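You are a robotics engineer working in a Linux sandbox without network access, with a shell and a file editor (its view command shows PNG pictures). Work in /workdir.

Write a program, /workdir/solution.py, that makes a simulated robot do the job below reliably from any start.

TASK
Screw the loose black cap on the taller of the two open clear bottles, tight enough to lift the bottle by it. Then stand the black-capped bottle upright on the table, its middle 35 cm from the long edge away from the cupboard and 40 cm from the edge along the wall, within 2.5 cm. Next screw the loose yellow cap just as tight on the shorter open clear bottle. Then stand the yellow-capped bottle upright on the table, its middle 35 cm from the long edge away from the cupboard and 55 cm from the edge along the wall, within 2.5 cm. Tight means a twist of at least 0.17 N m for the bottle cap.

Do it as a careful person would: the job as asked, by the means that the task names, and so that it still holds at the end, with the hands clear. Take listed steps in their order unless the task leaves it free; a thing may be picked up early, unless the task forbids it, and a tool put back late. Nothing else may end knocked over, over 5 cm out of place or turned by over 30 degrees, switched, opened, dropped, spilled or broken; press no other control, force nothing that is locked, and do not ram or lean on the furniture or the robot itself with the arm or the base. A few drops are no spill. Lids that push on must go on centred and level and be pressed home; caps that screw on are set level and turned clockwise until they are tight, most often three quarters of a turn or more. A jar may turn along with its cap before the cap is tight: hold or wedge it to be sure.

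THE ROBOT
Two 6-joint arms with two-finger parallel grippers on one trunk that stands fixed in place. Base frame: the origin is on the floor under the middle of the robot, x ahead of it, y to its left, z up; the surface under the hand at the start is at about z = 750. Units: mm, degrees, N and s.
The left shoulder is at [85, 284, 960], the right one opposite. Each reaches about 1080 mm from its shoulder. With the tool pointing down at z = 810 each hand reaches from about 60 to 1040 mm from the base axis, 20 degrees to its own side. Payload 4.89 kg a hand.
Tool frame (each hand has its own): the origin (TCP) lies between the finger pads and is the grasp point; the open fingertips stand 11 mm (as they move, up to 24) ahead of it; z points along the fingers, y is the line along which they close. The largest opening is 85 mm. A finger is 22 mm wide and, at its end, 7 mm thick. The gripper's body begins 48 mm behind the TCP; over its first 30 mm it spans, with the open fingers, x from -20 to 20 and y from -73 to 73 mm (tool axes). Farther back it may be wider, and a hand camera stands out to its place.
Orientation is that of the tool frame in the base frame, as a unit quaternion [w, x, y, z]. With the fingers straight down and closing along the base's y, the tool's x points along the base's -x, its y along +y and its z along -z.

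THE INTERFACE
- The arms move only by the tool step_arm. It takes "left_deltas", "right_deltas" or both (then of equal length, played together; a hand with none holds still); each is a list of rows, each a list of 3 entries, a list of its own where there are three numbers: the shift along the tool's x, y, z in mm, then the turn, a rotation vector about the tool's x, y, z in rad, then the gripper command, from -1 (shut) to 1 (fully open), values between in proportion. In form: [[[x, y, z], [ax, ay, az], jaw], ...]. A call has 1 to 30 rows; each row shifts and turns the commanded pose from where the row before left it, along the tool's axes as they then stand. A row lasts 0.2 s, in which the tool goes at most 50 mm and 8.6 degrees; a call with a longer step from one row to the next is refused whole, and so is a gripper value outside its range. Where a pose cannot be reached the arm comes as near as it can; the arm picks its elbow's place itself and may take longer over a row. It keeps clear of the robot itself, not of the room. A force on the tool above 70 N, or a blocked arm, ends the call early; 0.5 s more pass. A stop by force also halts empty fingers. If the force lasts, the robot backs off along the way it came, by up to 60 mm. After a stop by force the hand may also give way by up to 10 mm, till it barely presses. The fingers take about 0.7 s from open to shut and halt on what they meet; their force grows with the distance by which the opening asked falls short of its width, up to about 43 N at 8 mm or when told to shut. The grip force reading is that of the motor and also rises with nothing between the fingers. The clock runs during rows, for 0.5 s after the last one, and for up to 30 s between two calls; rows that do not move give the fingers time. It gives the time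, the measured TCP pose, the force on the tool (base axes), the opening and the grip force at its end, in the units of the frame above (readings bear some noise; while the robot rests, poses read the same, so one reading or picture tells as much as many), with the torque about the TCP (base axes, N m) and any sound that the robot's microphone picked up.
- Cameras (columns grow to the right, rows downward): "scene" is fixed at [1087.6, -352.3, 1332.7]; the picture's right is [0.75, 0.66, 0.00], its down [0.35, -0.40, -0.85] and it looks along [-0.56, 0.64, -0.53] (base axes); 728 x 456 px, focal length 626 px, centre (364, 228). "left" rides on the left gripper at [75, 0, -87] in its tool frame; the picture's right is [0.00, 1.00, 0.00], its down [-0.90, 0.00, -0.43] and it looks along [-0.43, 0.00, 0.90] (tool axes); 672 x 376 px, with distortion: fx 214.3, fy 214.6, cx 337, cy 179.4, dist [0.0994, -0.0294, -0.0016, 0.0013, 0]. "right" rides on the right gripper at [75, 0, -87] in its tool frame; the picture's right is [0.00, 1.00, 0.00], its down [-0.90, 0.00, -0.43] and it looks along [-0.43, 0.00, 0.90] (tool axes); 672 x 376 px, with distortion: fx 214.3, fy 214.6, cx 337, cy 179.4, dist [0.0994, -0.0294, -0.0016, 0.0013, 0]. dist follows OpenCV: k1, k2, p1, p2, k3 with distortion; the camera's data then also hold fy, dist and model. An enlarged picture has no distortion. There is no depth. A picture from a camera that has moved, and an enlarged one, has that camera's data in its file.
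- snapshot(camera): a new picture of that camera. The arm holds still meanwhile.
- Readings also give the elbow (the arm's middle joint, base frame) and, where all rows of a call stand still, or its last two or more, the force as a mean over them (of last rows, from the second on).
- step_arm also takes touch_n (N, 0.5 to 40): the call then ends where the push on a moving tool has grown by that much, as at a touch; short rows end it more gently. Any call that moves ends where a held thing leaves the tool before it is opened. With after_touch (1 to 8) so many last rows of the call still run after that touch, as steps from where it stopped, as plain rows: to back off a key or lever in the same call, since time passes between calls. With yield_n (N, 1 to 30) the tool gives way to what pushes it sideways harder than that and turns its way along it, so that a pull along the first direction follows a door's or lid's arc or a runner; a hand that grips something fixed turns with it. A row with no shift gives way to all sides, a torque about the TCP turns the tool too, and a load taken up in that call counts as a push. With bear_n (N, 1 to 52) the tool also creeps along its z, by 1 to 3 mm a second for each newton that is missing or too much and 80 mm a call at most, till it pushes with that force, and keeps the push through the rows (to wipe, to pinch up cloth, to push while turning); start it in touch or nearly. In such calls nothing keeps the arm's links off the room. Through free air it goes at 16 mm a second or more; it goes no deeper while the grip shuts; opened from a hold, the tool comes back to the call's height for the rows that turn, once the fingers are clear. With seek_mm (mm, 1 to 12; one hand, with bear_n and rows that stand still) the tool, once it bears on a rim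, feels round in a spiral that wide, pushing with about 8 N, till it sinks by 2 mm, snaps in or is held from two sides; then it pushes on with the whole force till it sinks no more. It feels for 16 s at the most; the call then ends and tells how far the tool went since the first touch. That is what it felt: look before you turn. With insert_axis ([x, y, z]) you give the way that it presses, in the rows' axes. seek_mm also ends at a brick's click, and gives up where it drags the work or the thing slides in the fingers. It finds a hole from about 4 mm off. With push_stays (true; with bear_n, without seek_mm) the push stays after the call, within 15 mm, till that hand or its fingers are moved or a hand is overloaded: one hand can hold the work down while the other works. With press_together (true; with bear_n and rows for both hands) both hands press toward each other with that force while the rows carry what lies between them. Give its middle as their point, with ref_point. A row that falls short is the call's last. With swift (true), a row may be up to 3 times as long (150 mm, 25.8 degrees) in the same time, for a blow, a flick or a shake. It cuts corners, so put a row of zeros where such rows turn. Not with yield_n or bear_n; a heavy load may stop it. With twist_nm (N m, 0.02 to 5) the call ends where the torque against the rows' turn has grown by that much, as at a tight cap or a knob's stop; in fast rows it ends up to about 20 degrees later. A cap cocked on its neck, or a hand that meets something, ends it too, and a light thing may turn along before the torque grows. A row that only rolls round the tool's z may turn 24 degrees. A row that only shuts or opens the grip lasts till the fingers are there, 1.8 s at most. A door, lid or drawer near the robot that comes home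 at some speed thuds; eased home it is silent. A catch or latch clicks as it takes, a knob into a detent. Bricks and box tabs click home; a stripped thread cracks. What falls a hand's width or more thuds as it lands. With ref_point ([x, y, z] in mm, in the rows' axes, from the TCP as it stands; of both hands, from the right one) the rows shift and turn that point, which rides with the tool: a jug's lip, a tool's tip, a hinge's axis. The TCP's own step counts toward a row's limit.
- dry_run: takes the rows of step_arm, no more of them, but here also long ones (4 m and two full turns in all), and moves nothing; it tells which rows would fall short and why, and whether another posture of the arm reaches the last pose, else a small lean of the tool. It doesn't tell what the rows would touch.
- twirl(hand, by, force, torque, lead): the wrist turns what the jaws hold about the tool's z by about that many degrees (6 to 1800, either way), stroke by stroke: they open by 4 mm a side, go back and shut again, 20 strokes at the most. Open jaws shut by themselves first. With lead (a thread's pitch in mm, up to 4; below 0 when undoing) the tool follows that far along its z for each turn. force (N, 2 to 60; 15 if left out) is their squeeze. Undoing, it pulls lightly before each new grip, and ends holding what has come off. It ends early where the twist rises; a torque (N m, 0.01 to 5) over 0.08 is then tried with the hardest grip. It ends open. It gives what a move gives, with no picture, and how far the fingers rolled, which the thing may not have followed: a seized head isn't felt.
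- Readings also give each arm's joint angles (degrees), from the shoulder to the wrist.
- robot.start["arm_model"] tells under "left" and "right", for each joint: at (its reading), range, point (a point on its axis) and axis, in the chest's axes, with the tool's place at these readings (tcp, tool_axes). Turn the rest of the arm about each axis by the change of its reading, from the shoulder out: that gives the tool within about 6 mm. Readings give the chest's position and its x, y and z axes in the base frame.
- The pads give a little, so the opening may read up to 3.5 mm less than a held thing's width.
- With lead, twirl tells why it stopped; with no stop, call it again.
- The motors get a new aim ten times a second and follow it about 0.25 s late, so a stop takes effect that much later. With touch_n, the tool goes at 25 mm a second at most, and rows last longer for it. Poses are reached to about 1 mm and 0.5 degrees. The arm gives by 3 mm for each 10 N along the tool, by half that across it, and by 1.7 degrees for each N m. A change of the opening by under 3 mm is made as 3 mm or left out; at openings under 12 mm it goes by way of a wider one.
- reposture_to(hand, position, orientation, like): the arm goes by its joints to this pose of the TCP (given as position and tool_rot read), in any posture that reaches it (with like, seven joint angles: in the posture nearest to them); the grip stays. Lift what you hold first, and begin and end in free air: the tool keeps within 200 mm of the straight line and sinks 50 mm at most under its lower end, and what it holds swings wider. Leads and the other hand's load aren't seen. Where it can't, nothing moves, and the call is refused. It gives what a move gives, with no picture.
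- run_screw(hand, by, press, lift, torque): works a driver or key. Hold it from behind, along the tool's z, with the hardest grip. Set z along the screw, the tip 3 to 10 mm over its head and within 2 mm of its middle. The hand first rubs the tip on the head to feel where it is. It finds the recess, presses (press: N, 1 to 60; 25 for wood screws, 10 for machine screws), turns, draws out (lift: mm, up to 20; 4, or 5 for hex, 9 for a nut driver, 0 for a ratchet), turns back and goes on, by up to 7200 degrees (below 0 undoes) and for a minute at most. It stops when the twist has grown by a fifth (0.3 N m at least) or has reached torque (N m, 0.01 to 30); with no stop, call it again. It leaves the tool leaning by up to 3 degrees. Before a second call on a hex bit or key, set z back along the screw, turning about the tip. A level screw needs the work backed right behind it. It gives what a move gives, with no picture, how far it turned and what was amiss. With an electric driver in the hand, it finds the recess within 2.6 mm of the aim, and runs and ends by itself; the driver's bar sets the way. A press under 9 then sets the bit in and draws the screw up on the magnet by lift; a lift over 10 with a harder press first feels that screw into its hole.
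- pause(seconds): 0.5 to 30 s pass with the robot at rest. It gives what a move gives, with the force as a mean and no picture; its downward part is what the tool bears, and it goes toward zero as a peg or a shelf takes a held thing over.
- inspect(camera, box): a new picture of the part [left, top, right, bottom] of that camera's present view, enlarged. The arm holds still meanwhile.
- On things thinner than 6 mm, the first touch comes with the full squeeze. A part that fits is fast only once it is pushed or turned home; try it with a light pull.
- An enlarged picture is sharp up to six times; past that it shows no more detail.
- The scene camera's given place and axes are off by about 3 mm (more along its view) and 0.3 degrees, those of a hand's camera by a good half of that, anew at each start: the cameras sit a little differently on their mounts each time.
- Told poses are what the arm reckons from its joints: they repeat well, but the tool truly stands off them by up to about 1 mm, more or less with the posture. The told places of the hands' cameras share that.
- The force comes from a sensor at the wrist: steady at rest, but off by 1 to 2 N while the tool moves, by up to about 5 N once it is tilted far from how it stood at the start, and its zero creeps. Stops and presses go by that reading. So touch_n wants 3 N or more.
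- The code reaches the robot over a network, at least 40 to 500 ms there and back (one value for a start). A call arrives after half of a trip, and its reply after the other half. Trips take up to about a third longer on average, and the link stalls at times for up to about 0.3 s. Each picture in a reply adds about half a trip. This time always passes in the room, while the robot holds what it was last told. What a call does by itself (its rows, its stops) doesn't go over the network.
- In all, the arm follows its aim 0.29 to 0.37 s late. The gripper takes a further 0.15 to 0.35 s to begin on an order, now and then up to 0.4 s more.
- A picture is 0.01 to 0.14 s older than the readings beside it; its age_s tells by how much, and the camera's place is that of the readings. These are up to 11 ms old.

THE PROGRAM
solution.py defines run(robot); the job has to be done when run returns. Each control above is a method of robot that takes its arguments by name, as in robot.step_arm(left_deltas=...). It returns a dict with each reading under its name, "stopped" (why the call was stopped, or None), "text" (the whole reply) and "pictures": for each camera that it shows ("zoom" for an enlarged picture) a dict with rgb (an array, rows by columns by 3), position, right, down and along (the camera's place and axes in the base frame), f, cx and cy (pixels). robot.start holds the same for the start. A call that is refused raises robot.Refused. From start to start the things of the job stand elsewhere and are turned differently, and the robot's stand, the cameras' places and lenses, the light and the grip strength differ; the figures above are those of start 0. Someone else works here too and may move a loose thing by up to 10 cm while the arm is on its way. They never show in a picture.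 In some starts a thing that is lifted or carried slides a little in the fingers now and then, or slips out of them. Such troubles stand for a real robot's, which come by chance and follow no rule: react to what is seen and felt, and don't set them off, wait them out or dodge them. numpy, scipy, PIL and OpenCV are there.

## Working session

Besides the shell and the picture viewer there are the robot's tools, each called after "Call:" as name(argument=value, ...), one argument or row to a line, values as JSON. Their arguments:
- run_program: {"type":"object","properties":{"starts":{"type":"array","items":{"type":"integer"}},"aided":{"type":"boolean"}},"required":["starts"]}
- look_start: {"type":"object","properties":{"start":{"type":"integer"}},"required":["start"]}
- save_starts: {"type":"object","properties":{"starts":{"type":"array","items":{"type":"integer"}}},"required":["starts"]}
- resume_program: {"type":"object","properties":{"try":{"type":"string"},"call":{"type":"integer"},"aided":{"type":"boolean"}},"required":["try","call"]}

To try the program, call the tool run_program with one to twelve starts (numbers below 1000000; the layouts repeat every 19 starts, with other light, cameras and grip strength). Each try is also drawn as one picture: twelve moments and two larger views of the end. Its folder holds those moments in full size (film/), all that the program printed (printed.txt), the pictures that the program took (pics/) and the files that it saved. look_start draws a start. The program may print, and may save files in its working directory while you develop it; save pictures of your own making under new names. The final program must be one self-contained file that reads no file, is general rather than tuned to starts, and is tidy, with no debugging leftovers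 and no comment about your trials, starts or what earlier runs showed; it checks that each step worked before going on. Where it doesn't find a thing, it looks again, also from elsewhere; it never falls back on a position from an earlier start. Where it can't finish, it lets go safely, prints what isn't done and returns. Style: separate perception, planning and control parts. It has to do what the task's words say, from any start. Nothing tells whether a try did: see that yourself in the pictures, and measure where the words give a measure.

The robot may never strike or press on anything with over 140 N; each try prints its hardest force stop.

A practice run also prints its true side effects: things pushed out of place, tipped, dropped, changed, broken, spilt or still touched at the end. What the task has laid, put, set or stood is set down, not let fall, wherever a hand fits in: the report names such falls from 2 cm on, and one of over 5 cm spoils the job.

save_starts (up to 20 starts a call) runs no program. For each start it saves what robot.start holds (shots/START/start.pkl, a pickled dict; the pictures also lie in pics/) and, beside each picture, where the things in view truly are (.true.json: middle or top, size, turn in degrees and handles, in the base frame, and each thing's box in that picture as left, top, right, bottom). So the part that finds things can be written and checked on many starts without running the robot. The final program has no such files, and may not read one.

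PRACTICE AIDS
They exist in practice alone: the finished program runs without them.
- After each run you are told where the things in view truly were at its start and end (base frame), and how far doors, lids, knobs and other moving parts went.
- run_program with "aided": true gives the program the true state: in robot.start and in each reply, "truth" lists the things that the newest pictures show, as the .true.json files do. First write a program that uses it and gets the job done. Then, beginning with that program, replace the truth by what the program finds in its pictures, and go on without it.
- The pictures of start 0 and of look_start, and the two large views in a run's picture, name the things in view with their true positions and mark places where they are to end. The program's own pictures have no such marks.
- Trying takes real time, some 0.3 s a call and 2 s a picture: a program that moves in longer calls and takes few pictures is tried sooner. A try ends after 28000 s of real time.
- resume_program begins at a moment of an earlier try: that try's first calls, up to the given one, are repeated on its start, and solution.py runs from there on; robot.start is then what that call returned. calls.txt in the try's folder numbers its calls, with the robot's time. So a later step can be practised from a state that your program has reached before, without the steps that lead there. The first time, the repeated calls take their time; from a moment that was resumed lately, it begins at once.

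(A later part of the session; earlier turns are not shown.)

View /workdir/dev/a.png

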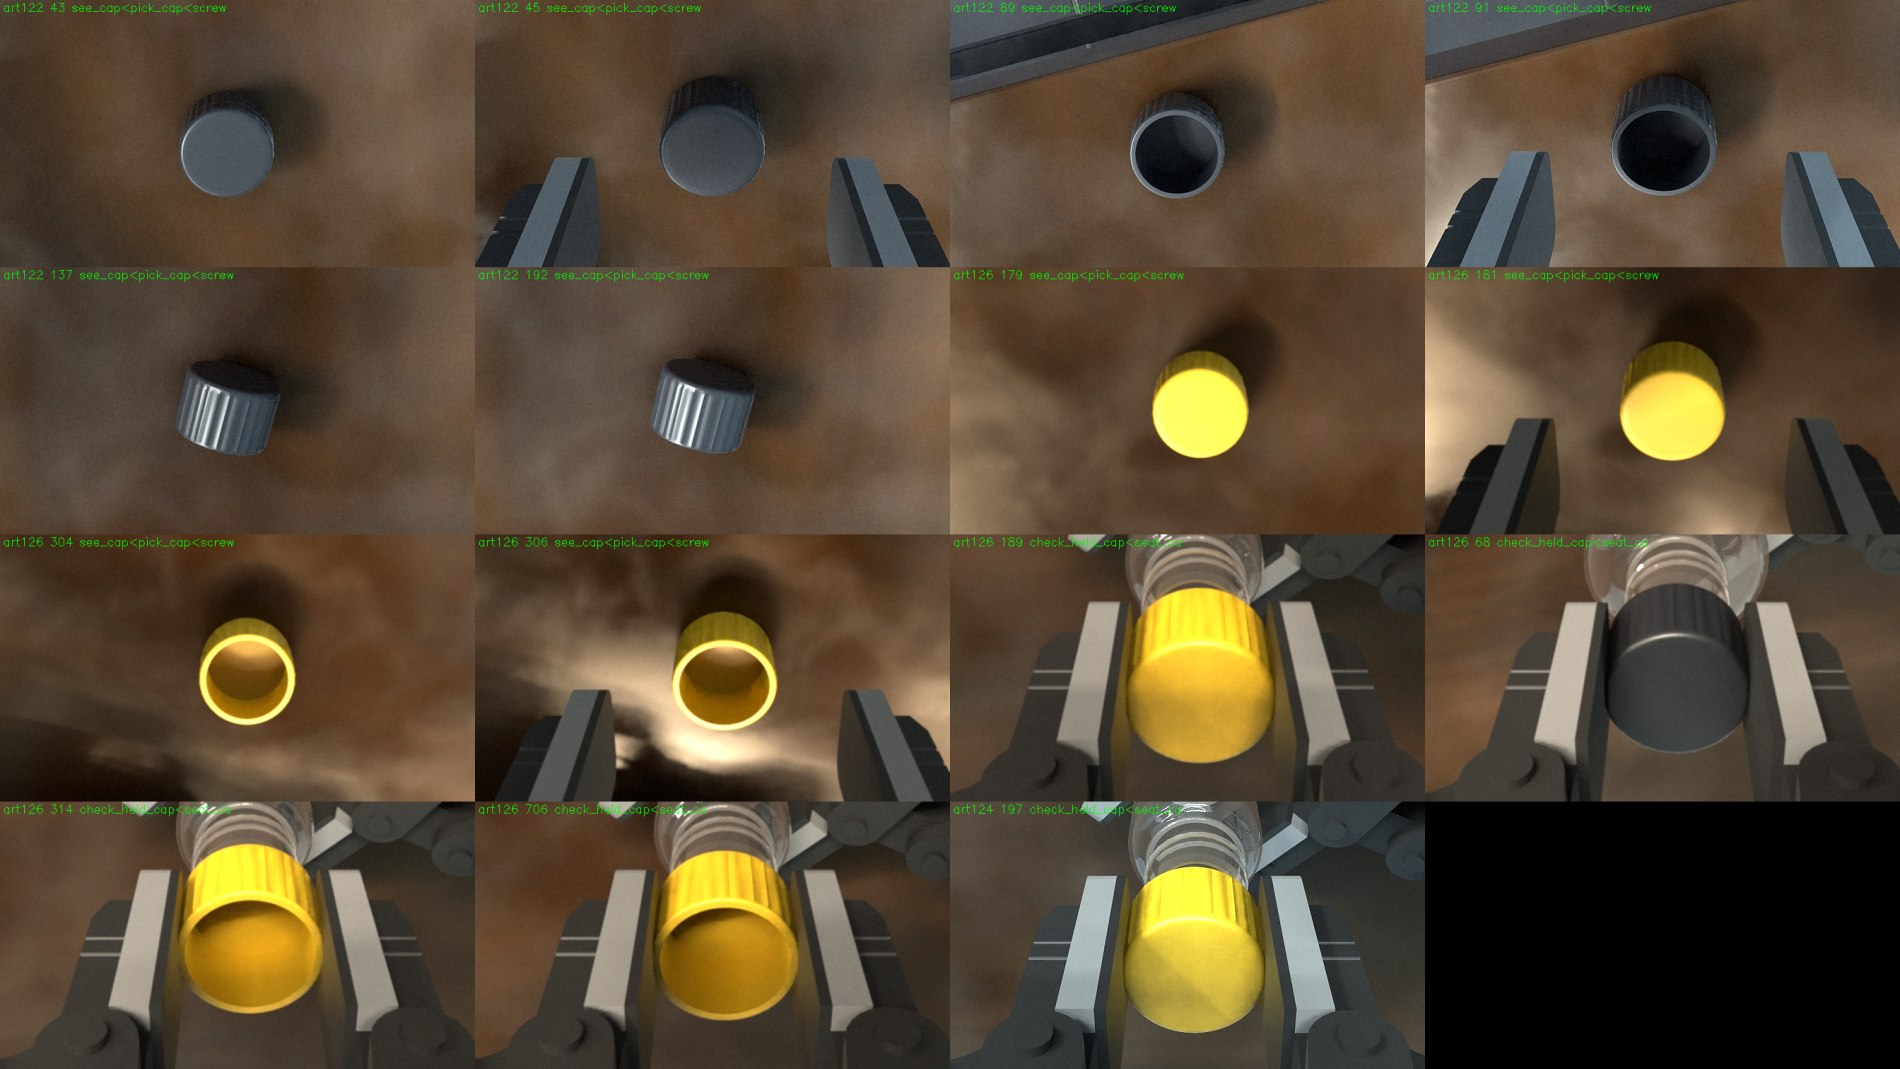

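```bash
cd /workdir; ls; ls src dev runs | head -100; cat mk.sh; wc -l src/*.py; cat src/00_head.py src/05_match.py
```

```text
__pycache__
dev
mk.sh
pics
runs
shots
solution.py
src
start0
dev:
a.png
b.png
base.py
e1.py
e2.py
e3.py
e4.py
e5.py
job_aided.py
ld.py
m_left0.png
m_left1.png
m_right0.png
m_right1.png
m_scene0.png
m_scene1.png
rec.py
t_close.py
t_clutter.py
t_held.py
t_holdmap.py
t_plan.py
t_survey0.py
t_survey1.py
t_table0.py
util.py
v_sel.py
v_survey.py
v_tag.py

runs:
002_start0
003_start0
004_start0
005_start0
006_start1
006_start2
007_start0
007_start10
007_start13
007_start3
007_start4
007_start5
007_start7
007_start8
008_start105
008_start111
008_start116
008_start120
009_start111
010_start120
010_start121
010_start122
010_start123
010_start124
010_start125
010_start126
010_start127
010_start128
010_start129
010_start130
010_start131

src:
00_head.py
05_match.py
10_table.py
20_plan.py
30_ctrl.py
40_job.py
#!/bin/sh
cd /workdir; cat src/*.py > solution.py; [ -n "$1" ] && cat "$@" >> solution.py; python3 -m py_compile solution.py && wc -l solution.py
   83 src/00_head.py
  217 src/05_match.py
  145 src/10_table.py
  268 src/20_plan.py
  153 src/30_ctrl.py
  359 src/40_job.py
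 1225 total
"""Screws the black and the yellow cap on two clear bottles and stands them at their places.

The right hand holds a bottle from the side. The left hand works from above: it
carries the bottles, fetches the caps and turns them. Units: mm, degrees, N, N m.
"""
from contextlib import suppress
from dataclasses import dataclass, field

import cv2
import numpy as np
from scipy import ndimage
from scipy.spatial import cKDTree
from scipy.spatial.transform import Rotation

TABLE_Z = 750.0
EDGE_ROUNDING = 3.0         # the flat top ends this far short of the table's edges
WORK_AREA = ((20, 500), (130, 870))     # where the left hand reaches, from the long and the wall's edge
UP = np.array([0.0, 0.0, 1.0])

CAP_RADIUS = 12.0
CAP_HEIGHT = 16.0
NECK_RADIUS = 9.5
NECK_HEIGHT = 15.0
THREAD_PITCH = 3.2
SEAT_DEPTH = 9.5            # a cap sinks this far over the neck before its thread bears
CAP_OVER_RIM = 4.0          # top of a tight cap over the bottle's rim


@dataclass(frozen=True)
class Item:
    """One bottle, its cap and its place (from the long edge, from the wall's edge)."""
    name: str
    radius: float
    height: float
    hold_height: float
    colour: str
    shade: str
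    place: tuple


ITEMS = (Item("taller bottle", 20.0, 105.5, 42.0, "black", "dark", (350.0, 400.0)),
         Item("shorter bottle", 14.5, 70.0, 28.0, "yellow", "yellow", (350.0, 550.0)))


class Setback(Exception):
    """A step did not work out; the job looks at the table again and plans anew."""


def direction(heading):
    """The level unit vector with this heading."""
    return np.array([np.cos(np.radians(heading)), np.sin(np.radians(heading)), 0.0])


def heading_of(vector):
    return float(np.degrees(np.arctan2(vector[1], vector[0])))


def wrapped(angle):
    return (angle + 180.0) % 360.0 - 180.0


def on_table(xy, height=0.0):
    return np.array([xy[0], xy[1], TABLE_Z + height])


def apart(a, b):
    """Level distance between two points."""
    return float(np.hypot(a[0] - b[0], a[1] - b[1]))


def top_axes(heading, lean=0.0):
    """Tool axes with the fingers down, leaning toward the heading; the camera is behind."""
    ahead = direction(heading)
    z = ahead * np.sin(np.radians(lean)) - UP * np.cos(np.radians(lean))
    y = np.cross(UP, ahead)
    return np.column_stack([np.cross(y, z), y, z])


def side_axes(heading, dip):
    """Tool axes with the fingers toward the heading, dipping; the camera is on top."""
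    return top_axes(heading + 180.0, dip - 90.0)


# --------------------------------------------------------------------------------------
# Perception
# --------------------------------------------------------------------------------------

CAP_SEEN = 0.5              # least agreement of a close picture with a cap's contours
HELD_CAP_SEEN = 0.35        # with those of a cap between the fingers
BOTTLE_SEEN = 0.24          # and with those of a clear bottle
BALL = Rotation.create_group("I").apply([0.36, 0.48, 0.8])      # points all over a unit sphere


class View:
    """A picture without distortion, with its camera; `blockers` are spheres that hide parts of it."""

    def __init__(self, picture, correction=np.zeros(3), blockers=()):
        self.axes = np.array([picture["right"], picture["down"], picture["along"]], float).T
        self.position = np.array(picture["position"], float) + self.axes @ correction
        self.focal = np.array([picture["f"], picture.get("fy", picture["f"])], float)
        self.centre = np.array([picture["cx"], picture["cy"]], float) - 0.5
        self.rgb = np.asarray(picture["rgb"], np.float32)
        if "dist" in picture:
            matrix = np.array([[self.focal[0], 0, self.centre[0]], [0, self.focal[1], self.centre[1]], [0, 0, 1]])
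            self.rgb = cv2.undistort(self.rgb, matrix, np.array(picture["dist"], float))
        self.logs = np.log(self.rgb + 12)
        self.fields = {}
        self.clear = np.ones(self.rgb.shape[:2], np.float32)
        for *centre, radius in blockers:
            if (centre - self.position) @ self.axes[:, 2] > radius + 5:
                outline = self.project(centre + radius * BALL).clip(-9999, 9999).astype(np.int32)
                cv2.fillConvexPoly(self.clear, cv2.convexHull(outline), 0)

    def project(self, points):
        """Pixel columns and rows; far outside the picture for points behind the camera."""
        local = (points - self.position.astype(points.dtype)) @ self.axes.astype(points.dtype)
        depth = np.maximum(local[..., 2:], 1e-3)
        return local[..., :2] / depth * self.focal.astype(points.dtype) + self.centre.astype(points.dtype)

    def shows(self, points):
        return self.sample(self.clear, points) > 0.99

    def sample(self, image, points):
        """Values of an image at an array of points; 0 outside the picture."""
        pixels = self.project(points).clip(-9, 9999).astype(np.float32).reshape(-1, 2)
        rows = np.resize(pixels, (len(pixels) // 1000 + 1, 1000, 2))
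        values = cv2.remap(image, rows, None, cv2.INTER_LINEAR).reshape(-1, *image.shape[2:])
        return values[:len(pixels)].reshape(points.shape[:-1] + image.shape[2:])

    def pixels_per_mm(self, point):
        return self.focal[0] / max((point - self.position) @ self.axes[:, 2], 50.0)

    def field(self, kind, blur):
        """Where "lines" (bright and thin) or "edges" run, as vectors of twice the normal's angle.

        Their length is near 1 on a contour, whatever its contrast, and near 0 in the grain.
        """
        if (kind, blur) not in self.fields:
            smooth = cv2.GaussianBlur(self.logs, None, blur)
            if kind == "lines":
                pale = smooth @ np.float32([0.15, 0.35, 0.5])
                xx, yy, xy = (cv2.Sobel(pale, -1, *order, ksize=3) / 4 for order in ((2, 0), (0, 2), (1, 1)))
                vectors = np.dstack([yy - xx, -2 * xy]) * (xx + yy < 0)[..., None]
                strength = np.linalg.norm(vectors, axis=2)
            else:
                tinted = np.dstack([smooth, 2 * (smooth[..., 0] - smooth[..., 2])])
                x, y = (cv2.Sobel(tinted, -1, *order, ksize=3) / 8 for order in ((1, 0), (0, 1)))
                vectors = np.dstack([(x * x - y * y).sum(2), (2 * x * y).sum(2)])
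                strength = np.sqrt(np.linalg.norm(vectors, axis=2))
                vectors /= strength[..., None] + 1e-9
            grain = np.percentile(strength[strength > 0], 50)
            crest = cv2.dilate(strength, np.ones((2 * int(1.5 * blur + 0.5) + 1,) * 2, np.uint8))
            self.fields[kind, blur] = (vectors / np.hypot(crest, 3 * grain)[..., None]).astype(np.float32)
        return self.fields[kind, blur]


def ring(radius, height, count=24):
    """A circle round the axis, as a function of the camera's distance from the axis and height."""
    angles = (np.arange(count, dtype=np.float32) + 0.5) * 2 * np.pi / count

    def contour(away, up):
        cos, sin = np.cos(angles) + 0 * away, np.sin(angles) + 0 * away
        points = radius * cos, radius * sin, height + 0 * cos
        normals = cos * (up - height), sin * (up - height), radius - away * cos
        return points, normals, np.ones_like(cos)
    return contour


def flanks(radii, heights):
    """The two outlines of a round body with this profile."""
    slope = np.tile(np.gradient(radii, heights), 2).astype(np.float32)
    radius, height = np.tile(radii, 2).astype(np.float32), np.tile(heights, 2).astype(np.float32)
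    side = np.repeat(np.float32([-1, 1]), len(radii))

    def contour(away, up):
        cos = (radius + slope * (up - height)) / away
        sin = side * np.sqrt(np.maximum(1 - cos ** 2, 0))
        return (radius * cos, radius * sin, height + 0 * cos), (cos, sin, -slope + 0 * cos), np.abs(cos) < 1
    return contour


def end_outline(radius, height, facing):
    """The part of a solid cylinder's end (facing +1 or -1 along the axis) that outlines it."""
    circle = ring(radius, height)

    def contour(away, up):
        points, normals, _ = circle(away, up)
        return points, normals, (away * points[0] > radius ** 2) != (facing * (up - height) > 0)
    return contour


def cap_shape(height=0.0):
    """Contours of a cap with its open end at this height: (kind of field, contour) pairs."""
    return [("edges", end_outline(CAP_RADIUS, height + 0.2, -1)),
            ("edges", end_outline(CAP_RADIUS - 0.3, height + CAP_HEIGHT - 0.3, 1)),
            ("edges", flanks(np.full(4, CAP_RADIUS), height + np.linspace(2, CAP_HEIGHT - 2, 4)))]


def rim_shape(item):
    return [("lines", ring(8.6, item.height, 32))]


def bottle_shape(item, capped):
    wall = item.radius - 0.5
    shoulder = item.height - 21 - 0.3 * item.radius
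    bend = np.radians([15, 28, 40, 52])
    heights = np.linspace(5, shoulder, int(shoulder / 5))
    body = [("lines", ring(item.radius - 2.3, 0.6, 32)),
            ("lines", flanks(np.full(len(heights), wall), heights)),
            ("lines", flanks(NECK_RADIUS + (wall - NECK_RADIUS) * np.cos(bend),
                             shoulder + (item.height - 17 - shoulder) * np.sin(bend)))]
    if capped:
        return body + cap_shape(item.height + CAP_OVER_RIM - CAP_HEIGHT)
    return body + [("lines", ring(8.6, item.height, 20))]


def agreement(view, shape, feet, axes=UP, grain=0.5):
    """How well the picture shows a round shape at each pose, from about 0 to 1.

    A pose is the foot of the shape's axis and its direction. Contours finer than `grain` (mm) blur.
    """
    feet = np.atleast_2d(feet).astype(np.float32)
    axes = np.broadcast_to(axes, feet.shape).astype(np.float32)
    blur = max(0.9, round(2 * grain * view.pixels_per_mm(np.median(feet, axis=0))) / 2)
    scores = []
    for first in range(0, len(feet), 4000):
        foot, axis = feet[first:first + 4000], axes[first:first + 4000]
        sight = view.position.astype(np.float32) - foot
        up = (sight * axis).sum(1, keepdims=True)
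        toward = sight - up * axis + 1e-3
        away = np.linalg.norm(toward, axis=1, keepdims=True)
        frame = np.stack([toward / away, np.cross(axis, toward / away), axis], axis=1)
        total = shown = whole = 0
        for kind, contour in shape:
            points, normals, used = contour(away, up)
            points = foot[:, None] + np.stack(points, -1) @ frame
            seen, visible = view.sample(view.field(kind, blur), points), used * view.shows(points)
            x, y = np.moveaxis(np.stack(normals, -1) @ (frame @ view.axes[:, :2].astype(np.float32)), -1, 0)
            fit = (seen[..., 0] * (x * x - y * y) + seen[..., 1] * 2 * x * y) / (x * x + y * y + 1e-9)
            total, shown, whole = total + (fit * visible).sum(1), shown + visible.sum(1), whole + used.sum(1)
        scores.append(total / np.maximum(shown, 0.7 * whole))
    return np.concatenate(scores)


def lattice(reaches, counts):
    """All combinations of evenly spread offsets, one row each."""
    spans = [np.linspace(-reach, reach, count) for reach, count in zip(reaches, counts)]
    return np.stack(np.meshgrid(*spans, indexing="ij"), -1).reshape(-1, len(spans))


def climb(score, start, steps, rounds=4):
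    """Maximises a function of rows of parameters on ever finer lattices."""
    best, steps = np.array(start, float), np.array(steps, float)
    for _ in range(rounds):
        trials = best + lattice(2 * steps, [5] * len(steps))
        scores = score(trials)
        best, steps = trials[scores.argmax()], steps / 2
    return best, float(scores.max())


def standing(xys):
    return np.insert(xys[..., :2], 2, TABLE_Z, axis=-1)


def find_standing(views, shape, guess, reach):
    """The place near a guess where an upright shape fits the pictures best, and how well."""
    def score(xys, grain=0.5):
        return np.mean([agreement(view, shape, standing(xys), grain=grain) for view in views], axis=0)

    trials = guess[:2] + lattice([reach] * 2, [int(2 * reach / 1.2) + 1] * 2)
    return climb(score, trials[score(trials, 1.0).argmax()], [0.6, 0.6])


def find_held_cap(view, foot, tool):
    """How far along the tool's x a cap between the fingers seems to sit off a foot, and how well it fits."""
    shifts = lattice([6.0, 1.2], [121, 9])
    scores = agreement(view, cap_shape(), foot + shifts @ tool[:, :2].T, -tool[:, 2])
    return float(shifts[scores.argmax(), 0]), float(scores.max())


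def camera_correction(views, shape, guess):
    """How far a hand's camera stands off its told place, from differently turned views of one thing.

    Gives None if the views don't agree on one thing at one place.
    """
    equations, places = [], []
    for view in views:
        xy, score = find_standing([view], shape, guess, 14.0)
        if score < CAP_SEEN:
            return None
        sight = on_table(xy, CAP_HEIGHT / 2) - view.position
        onto_table = np.column_stack([np.eye(2), -sight[:2] / sight[2]])
        equations.append(np.hstack([np.eye(2), -onto_table @ view.axes]))
        places.append(xy)
    equations, places = np.vstack(equations), np.concatenate(places)
    prior = 0.05 * np.eye(5)[2:]
    solution = np.linalg.lstsq(np.vstack([equations, prior]), np.r_[places, 0, 0, 0], rcond=None)[0]
    return solution[2:] if np.abs(equations @ solution - places).max() < 0.8 else None
```

```bash
cd /workdir; cat src/10_table.py src/20_plan.py
```

```text
@dataclass
class Table:
    """The corner of the robot's edge and the wall's edge, and the heading across the table."""
    corner: np.ndarray
    heading: float

    def place(self, distances):
        """The points at these distances from the long edge and from the wall's edge."""
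        return self.corner + np.dot(distances, [direction(self.heading)[:2], direction(self.heading - 90)[:2]])

    def margin(self, xy):
        """The distance to the nearer of the two edges."""
        return np.minimum(*((xy - self.corner) @ direction(self.heading + turn)[:2] for turn in (0, -90)))

    def grid(self, across, along, pitch):
        """Points on the table between two pairs of distances, as a 2-D array."""
        spans = np.arange(across[0], across[1] + 1, pitch), np.arange(along[0], along[1] + 1, pitch)
        return standing(self.place(np.stack(np.meshgrid(*spans, indexing="ij"), -1)))

    def spots(self, pitch):
        """A grid over the part of the table where both hands work."""
        return list(self.grid((60, 400), (200, 800), pitch).reshape(-1, 3)[:, :2])


def edge_contrast(views, lines, span):
    """How sharply the table's warm colour ends at each line (inward heading, distance from the base)."""
    inward = np.array([direction(heading) for heading in lines[:, 0]])[:, None]
    points = TABLE_Z * UP + inward * lines[:, 1, None, None] + np.cross(UP, inward) * span[:, None]
    total, count = 0, len(span)
    for view in views:
        warmth = cv2.GaussianBlur(view.logs[..., 0] - view.logs[..., 2], None, 0.8)
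        inside, outside = points + 4 * inward, points - 4 * inward
        shown = view.shows(inside) & view.shows(outside)
        step = np.tanh((view.sample(warmth, inside) - view.sample(warmth, outside)) / 0.3)
        total, count = total + (step * shown).sum(1), count + shown.sum(1)
    return total / count


def find_table(views):
    """The table, from its long edge before the robot and its edge along the wall, or None."""
    def long_edge(lines):
        return edge_contrast(views, lines, np.arange(-400.0, 520.0, 12.0))

    trials = lattice([12, 250], [49, 168]) + [0, 550]
    (heading, ahead), long_contrast = climb(long_edge, trials[long_edge(trials).argmax()], [0.3, 1.5])
    trials = lattice([0, 350], [1, 701]) + [heading - 90, -650]
    contrasts = edge_contrast(views, trials, ahead + np.arange(40.0, 520.0, 8.0))
    if min(long_contrast, contrasts.max()) < 0.17:
        return None
    top = Table(np.zeros(2), heading).place((ahead, trials[contrasts.argmax(), 1]))
    return Table(Table(top, heading).place((-EDGE_ROUNDING, -EDGE_ROUNDING)), heading)


@dataclass
class Layout:
    """Where things stand: bottles and loose caps by their item, and points in all other things."""
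    table: Table
    bottles: dict
    caps: dict
    capped: set
    clutter: cKDTree


class Survey:
    """Finds things in outlooks: lists of views from one place each, the whole picture first."""

    def __init__(self, outlooks, table):
        self.outlooks, self.table = outlooks, table
        self.feet = table.grid(*WORK_AREA, 2.5)
        self.tints = {view: self.tint(view) for views in outlooks for view in views}

    def tint(self, view):
        """A picture's log colours, counted from the table's own."""
        logs, points = cv2.GaussianBlur(view.logs, None, 0.8), self.feet[::8, ::8]
        seen = view.sample(logs, points)[view.shows(points)]
        return logs - (np.median(seen, axis=0) if len(seen) else 0)

    def colour(self, centre):
        """Tells "yellow" from "dark" (black, or clear before the table) and from "other"."""
        points = centre + 5.0 * BALL
        seen = [view.sample(tint, points)[view.shows(points)] for view, tint in self.tints.items()]
        red, green, blue = np.median(np.vstack(seen + [np.zeros(3)]), axis=0)
        if green - blue > 0.45 and abs(red - green) < 0.35:
            return "yellow"
        grey = abs(green - (red + blue) / 2) < 0.2 and blue - red < 0.68
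        return "dark" if grey and green < 0.7 else "other"

    def evidence(self, shape, height, feet):
        """The agreement with an upright shape at a grid of feet, from the three best outlooks."""
        maps = []
        for views in self.outlooks:
            scores = np.zeros(feet.shape[:2])
            for view in views:
                shown = view.shows(feet + height / 2 * UP)
                if shown.any():
                    scores[shown] = np.maximum(scores[shown], agreement(view, shape, feet[shown], grain=1.0))
            maps.append(ndimage.gaussian_filter(ndimage.maximum_filter(scores, 5), 1.0))
        return np.sort(maps, axis=0)[-3:].mean(axis=0)

    def candidates(self, shape, height, least):
        """The places where a shape seems to stand, the likeliest first."""
        scores = self.evidence(shape, height, self.feet)
        peaks = (scores == ndimage.maximum_filter(scores, 15)) & (scores > least)
        return list(self.feet[peaks][np.argsort(-scores[peaks]), :2])

    def layout(self, capped):
        """Finds the bottles and the caps; `capped` are the items whose caps are known to be on."""
        bottles, caps, capped = {}, {}, set(capped)
        for item in ITEMS:
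            for xy in self.candidates(bottle_shape(item, item in capped), item.height, BOTTLE_SEEN):
                if (self.colour(on_table(xy, item.height - 3)) in ("dark", item.shade)
                        and all(apart(xy, other) > 30 for other in bottles.values())):
                    bottles[item] = xy
                    break
        for xy in self.candidates(cap_shape(), CAP_HEIGHT, CAP_SEEN) if len(capped) < len(ITEMS) else []:
            for item in set(ITEMS) - capped:
                if (self.colour(on_table(xy, CAP_HEIGHT / 2)) == item.shade
                        and all(apart(xy, other) > 22 for other in bottles.values())):
                    caps.setdefault(item, xy)
        for item in bottles.keys() - caps.keys() - capped:
            feet = standing(bottles[item] + lattice([10, 10], [9, 9])).reshape(9, 9, 3)
            if self.evidence(cap_shape(item.height - SEAT_DEPTH), 2 * item.height, feet).max() > CAP_SEEN:
                capped.add(item)
        return Layout(self.table, bottles, caps, capped, self.clutter([*bottles.values(), *caps.values()]))

    def clutter(self, known):
        """The points through which no picture sees the table, but for those in known things."""
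        points = self.table.grid((20, 620), (40, 1000), 10)[:, :, None] + np.arange(8, 150, 10)[:, None] * UP
        hidden = bare = 0
        for view in (views[0] for views in self.outlooks):
            red, green, blue = np.moveaxis(self.tints[view], -1, 0)
            strange = (green > 0.55) | (abs(red - green) > 0.3) | (abs(green - blue) > 0.35)
            hit = view.sample(cv2.dilate(strange.astype(np.float32), np.ones((3, 3))), points) > 0.5
            sight = points - view.position
            behind = view.position + sight * (TABLE_Z - view.position[2]) / sight[..., 2:]
            telling = view.shows(points) & (self.table.margin(behind[..., :2]) > 15)
            hidden, bare = hidden + (telling & hit), bare + (telling & ~hit)
        solid = (hidden >= 2) & (bare == 0)
        for xy in known:
            solid &= np.linalg.norm(points[..., :2] - xy, axis=-1) > 32
        labels, _ = ndimage.label(solid, np.ones((3, 3, 3)))
        solid &= np.bincount(labels.ravel())[labels] >= 8
        return cKDTree(points[np.logical_or.accumulate(solid[..., ::-1], axis=2)[..., ::-1]])


# --------------------------------------------------------------------------------------
# Planning
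# --------------------------------------------------------------------------------------

HOLD_DIP = 20.0             # keeps the holding hand's body off the table
HOLD_BACK = 55.0            # where the holding hand comes down, short of the bottle
HOLD_RISE = 150.0
STROKE = 80.0               # the turning fingers stay clear of the holding hand's camera
TOP_OPENING = 46.0
CARRY_LIFT = 10.0
CAP_TIP_HEIGHT = 3.0        # the fingertips end this far short of a cap's open end
SIDE_POSTURE = (5.0, 45.0, 0.0, 100.0, 35.0, -50.0, -15.0)


class Arm:
    """The kinematics of one arm, from the robot's own model of it."""

    def __init__(self, start, side):
        model = start["arm_model"][side]
        chest = np.array(start["chest position"], float)
        self.rest = np.array(model["at"], float)
        self.limits = np.array(model["range"], float)
        self.points = np.array(model["point"], float) + chest
        self.axes = np.array(model["axis"], float)
        self.tcp = np.array(model["tcp"], float) + chest
        self.tool = np.array(model["tool_axes"], float).T
        self.base = self.points[0]

    def forward(self, angles):
        """The TCP, the tool's axes and the Jacobian at these joint angles."""
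        turns = Rotation.from_rotvec(self.axes * np.radians(angles - self.rest)[:, None]).as_matrix()
        rotation, shift, points, axes = np.eye(3), np.zeros(3), [], []
        for point, axis, turn in zip(self.points, self.axes, turns):
            points.append(rotation @ point + shift)
            axes.append(rotation @ axis)
            shift = shift + rotation @ (point - turn @ point)
            rotation = rotation @ turn
        tcp = rotation @ self.tcp + shift
        jacobian = np.hstack([np.cross(axes, tcp - np.array(points)), 300.0 * np.array(axes)]).T
        return tcp, rotation @ self.tool, jacobian

    def solve(self, position, axes, near):
        """Joint angles for a pose, in the posture of `near`; None if it is no easy pose."""
        angles = np.array(near, float)
        for _ in range(40):
            tcp, tool, jacobian = self.forward(angles)
            error = np.r_[position - tcp, 300.0 * Rotation.from_matrix(axes @ tool.T).as_rotvec()]
            if np.linalg.norm(error) < 0.5:
                inside = (angles > self.limits[:, 0] + 8) & (angles < self.limits[:, 1] - 8)
                wrist = angles[5] * np.sign(near[5])
                easy = np.delete(inside, 2).all() and angles[3] > 26 and 28 < wrist < 152
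                return angles if easy else None
            step = np.degrees(jacobian.T @ np.linalg.solve(jacobian @ jacobian.T + 25 * np.eye(6), error))
            angles += step * min(1.0, 20.0 / np.abs(step).max())
        return None

    def reaches_down(self, position, axes):
        """Whether a pose with the fingers about downward is easy to reach."""
        near = self.rest.copy()
        near[6] += self.axes[6, 2] * wrapped(heading_of(axes[:, 1]) - heading_of(self.tool[:, 1]))
        return self.solve(position, axes, near) is not None


def fingertip(opening):
    """How far the fingertips stand ahead of the TCP; each swings on a 57 mm link."""
    return np.sqrt(57.0 ** 2 - ((opening - 12.6) / 2) ** 2) - 33.0


CAP_DEPTH = CAP_TIP_HEIGHT + fingertip(2 * CAP_RADIUS)       # from the TCP to a held cap's open end


def hand_spheres(opening):
    """The hand's outline in the tool frame, as rows of x, y, z, radius."""
    tip, half = fingertip(opening), opening / 2
    spheres = [(0, 0, z, 41) for z in (-125, -150, -175, -200)] + [(0, 0, -245, 66)]
    spheres += [(0, y, z, 21) for y in (-24, 0, 24) for z in (-70, -95)]
    spheres += [(-43, y, z, 13) for y in (-8, 8) for z in (-97, -115)]
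    spheres += [(80, 0, -104, 22), (55, 0, -118, 14)]
    for side in (-1, 1):
        spheres += [(x, side * (half + 5), tip - z, 7) for x in (-5, 5) for z in (6, 16, 26, 36)]
        knuckle, elbow = np.array([half + 17, tip - 52]), np.array([55 + opening / 10, -78])
        for y, z in np.linspace(knuckle, elbow, 4):
            spheres.append((0, side * y, z, 16))
    return np.array(spheres, float)


def placed(spheres, position, axes):
    """Spheres of the tool frame in the base frame."""
    return np.column_stack([position + spheres[:, :3] @ axes.T, spheres[:, 3]])


def bottle_columns(item, xy):
    return [(xy[0], xy[1], item.radius, item.height - NECK_HEIGHT),
            (xy[0], xy[1], CAP_RADIUS, item.height + CAP_OVER_RIM)]


def cap_columns(xy):
    return [(xy[0], xy[1], CAP_RADIUS, CAP_HEIGHT)]


@dataclass
class Room:
    """What a hand must keep off: clutter, columns on the table (x, y, radius, height) and spheres."""
    clutter: cKDTree
    columns: list
    spheres: np.ndarray = field(default_factory=lambda: np.zeros((0, 4)))

    @classmethod
    def of(cls, layout, but_bottle=None, but_cap=None):
        columns = [bottle_columns(item, xy) for item, xy in layout.bottles.items() if item != but_bottle]
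        columns += [cap_columns(xy) for item, xy in layout.caps.items() if item != but_cap]
        return cls(layout.clutter, sum(columns, []))

    def plus(self, columns=(), spheres=np.zeros((0, 4))):
        return Room(self.clutter, self.columns + list(columns), np.vstack([self.spheres, spheres]))

    def gaps(self, spheres, shifts=np.zeros(3)):
        """The smallest gap to these spheres, for each of their shifts."""
        centres, radii = spheres[None, :, :3] + np.atleast_2d(shifts)[:, None], spheres[:, 3]
        distance = np.minimum(self.clutter.query(centres, distance_upper_bound=130)[0], 130) - 4
        for x, y, radius, height in self.columns:
            beside = np.maximum(np.hypot(centres[..., 0] - x, centres[..., 1] - y) - radius, 0)
            distance = np.minimum(distance, np.hypot(beside, np.maximum(centres[..., 2] - TABLE_Z - height, 0)))
        for other in self.spheres:
            distance = np.minimum(distance, np.linalg.norm(centres - other[:3], axis=2) - other[3])
        return (distance - radii).min(1)

    def gap_along(self, spheres, path):
        """The smallest gap while the spheres are shifted along a polyline."""
        return float(self.gaps(spheres, spread(path)).min())


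def spread(path):
    """Close points along a polyline."""
    return np.vstack([np.linspace(a, b, int(np.linalg.norm(b - a) / 12) + 2) for a, b in zip(path, path[1:])])


@dataclass
class Grip:
    """A way to take a thing: the tool's axes and the TCP, counted from the thing's foot."""
    axes: np.ndarray
    offset: np.ndarray
    opening: float

    def position(self, xy):
        return on_table(xy) + self.offset

    def spheres(self, xy):
        return placed(hand_spheres(self.opening), self.position(xy), self.axes)


def grip_from_above(heading, lean, tip_height):
    """Takes an upright round thing, the middles of the fingertips at this height."""
    axes = top_axes(heading, lean)
    slant = np.tan(np.radians(lean))
    tips = UP * (tip_height + 6 * abs(slant)) + direction(heading) * 6 * slant
    return Grip(axes, tips - fingertip(2 * CAP_RADIUS) * axes[:, 2], TOP_OPENING)


def grip_from_side(item, heading):
    offset = UP * item.hold_height - 6.0 * direction(heading)
    return Grip(side_axes(heading, HOLD_DIP), offset, 2 * item.radius + 30.0)


class Planner:
    """Chooses grips, paths and the spots where bottles are put."""

    def __init__(self, start):
        self.top, self.holder = Arm(start, "left"), Arm(start, "right")

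    def grips_from_above(self, places, tip_height, room, leans):
        """The grips that reach all these places and are clear at them, the best first."""
        outward = heading_of(on_table(places[-1]) - self.top.base)
        ranked = []
        for lean in leans:
            for heading in range(-120, 121, 15):
                grip = grip_from_above(heading, lean, tip_height)
                gap = min(room.gap_along(grip.spheres(xy), [0 * UP, 130 * UP]) for xy in places)
                if gap > 4:
                    cost = lean - 2 * min(gap, 30) + 0.05 * abs(wrapped(heading - outward))
                    ranked.append((cost, len(ranked), grip))
        for _, _, grip in sorted(ranked):
            if all(self.top.reaches_down(grip.position(xy) + lift * UP, grip.axes)
                   for xy in places for lift in (0, 60)):
                yield grip

    def cap_grip(self, xy, room):
        return next(self.grips_from_above([xy], CAP_TIP_HEIGHT, room, (0,)), None)

    def carry(self, layout, item, origin, target):
        """A grip on the bottle's top and a path for its foot, low over the table; or None."""
        room = Room.of(layout, but_bottle=item)
        body = np.array([(*on_table((0, 0), z), item.radius + 2) for z in np.arange(CARRY_LIFT, item.height, 12)])
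        ends = np.array([[*origin, 0.0], [*target, 0.0]])
        vias = sorted(layout.table.spots(40.0), key=lambda via: apart(via, origin) + apart(via, target))
        paths = [ends] + [np.insert(ends, 1, [*via, 0.0], axis=0) for via in vias[:80]]
        for grip in self.grips_from_above([origin, target], item.height - 10.0, room, (0, 10, 20, 30)):
            spheres = np.vstack([body, grip.spheres((0, 0))])
            at_ends = room.gaps(spheres, ends)
            if at_ends.min() < 2:
                continue
            for path in paths:
                shifts = spread(path)
                wanted = (at_ends - 2 + 0.1 * np.linalg.norm(shifts[:, None] - ends, axis=2)).min(1).clip(max=22)
                if ((room.gaps(spheres, shifts) >= wanted).all()
                        and self.top.reaches_down(grip.position(path[1]), grip.axes)):
                    return grip, path[:, :2]
        return None

    def hold(self, layout, item, xy):
        """The heading from which a bottle at xy can be held and capped, or None."""
        room = Room.of(layout, but_bottle=item)
        outward = heading_of(on_table(xy) - self.holder.base)
        for heading in outward + np.array([10, 0, 20, -10, 30, -20]):
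            grip = grip_from_side(item, heading)
            back = -HOLD_BACK * direction(heading)
            way_in = [back + HOLD_RISE * UP, back, 0 * UP]
            turning = [grip_from_above(heading + side * STROKE / 2, 0, item.height - 10) for side in (-1, 0, 1)]
            if (room.gap_along(grip.spheres(xy), way_in) < 15
                    or any(self.holder.solve(grip.position(xy) + shift, grip.axes, SIDE_POSTURE) is None
                           for shift in way_in)
                    or any(room.gaps(turn.spheres(xy))[0] < 12
                           or not self.top.reaches_down(turn.position(xy) + 70 * UP, turn.axes) for turn in turning)):
                continue
            if item not in layout.caps:
                return float(heading)
            busy = Room.of(layout, item, item).plus(bottle_columns(item, xy), grip.spheres(xy))
            pick = self.cap_grip(layout.caps[item], busy)
            if pick and busy.gap_along(pick.spheres(layout.caps[item]), [0 * UP, 130 * UP]) > 15:
                return float(heading)
        return None

    def free_spots(self, layout, item):
        """Roomy spots off the bottles' final places to which a bottle can be carried, the nearest first."""
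        room, xy = Room.of(layout, but_bottle=item), layout.bottles[item]
        foot = np.array([(*on_table((0, 0)), item.radius)])
        for spot in sorted(layout.table.spots(30.0), key=lambda spot: apart(spot, xy)):
            if (apart(spot, xy) > 30 and layout.table.margin(spot) > 110
                    and all(apart(spot, layout.table.place(other.place)) > (50 if other == item else 100)
                            for other in ITEMS)
                    and room.gaps(foot, [*spot, 0])[0] > 50):
                yield spot

    def spot_to_cap(self, layout, item):
        """The nearest spot where the bottle can be held and capped, or None."""
        for spot in self.free_spots(layout, item):
            around = [spot] + [spot + 10 * direction(heading)[:2] for heading in (0, 120, 240)]
            if (all(self.hold(layout, item, xy) is not None for xy in around)
                    and self.carry(layout, item, layout.bottles[item], spot)):
                return spot
        return None

    def spot_aside(self, layout, item):
        """The nearest spot where the bottle is out of the way, or None."""
        spots = self.free_spots(layout, item)
        return next((spot for spot in spots if self.carry(layout, item, layout.bottles[item], spot)), None)


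def crossing_height(room, opening, start, end):
    """The lowest height at which a hand goes clear of all things between two (position, axes) poses."""
    turn = Rotation.from_matrix(start[1].T @ end[1]).as_rotvec()
    sweep = np.vstack([placed(hand_spheres(opening), (start[0] + part * (end[0] - start[0])) * [1, 1, 0],
                              start[1] @ Rotation.from_rotvec(part * turn).as_matrix())
                       for part in np.linspace(0, 1, 16)])
    heights = np.arange(max(end[0][2], TABLE_Z + 150), TABLE_Z + 330, 10)
    return next((z for z in heights if room.gaps(sweep, z * UP)[0] > 18), heights[-1])
```

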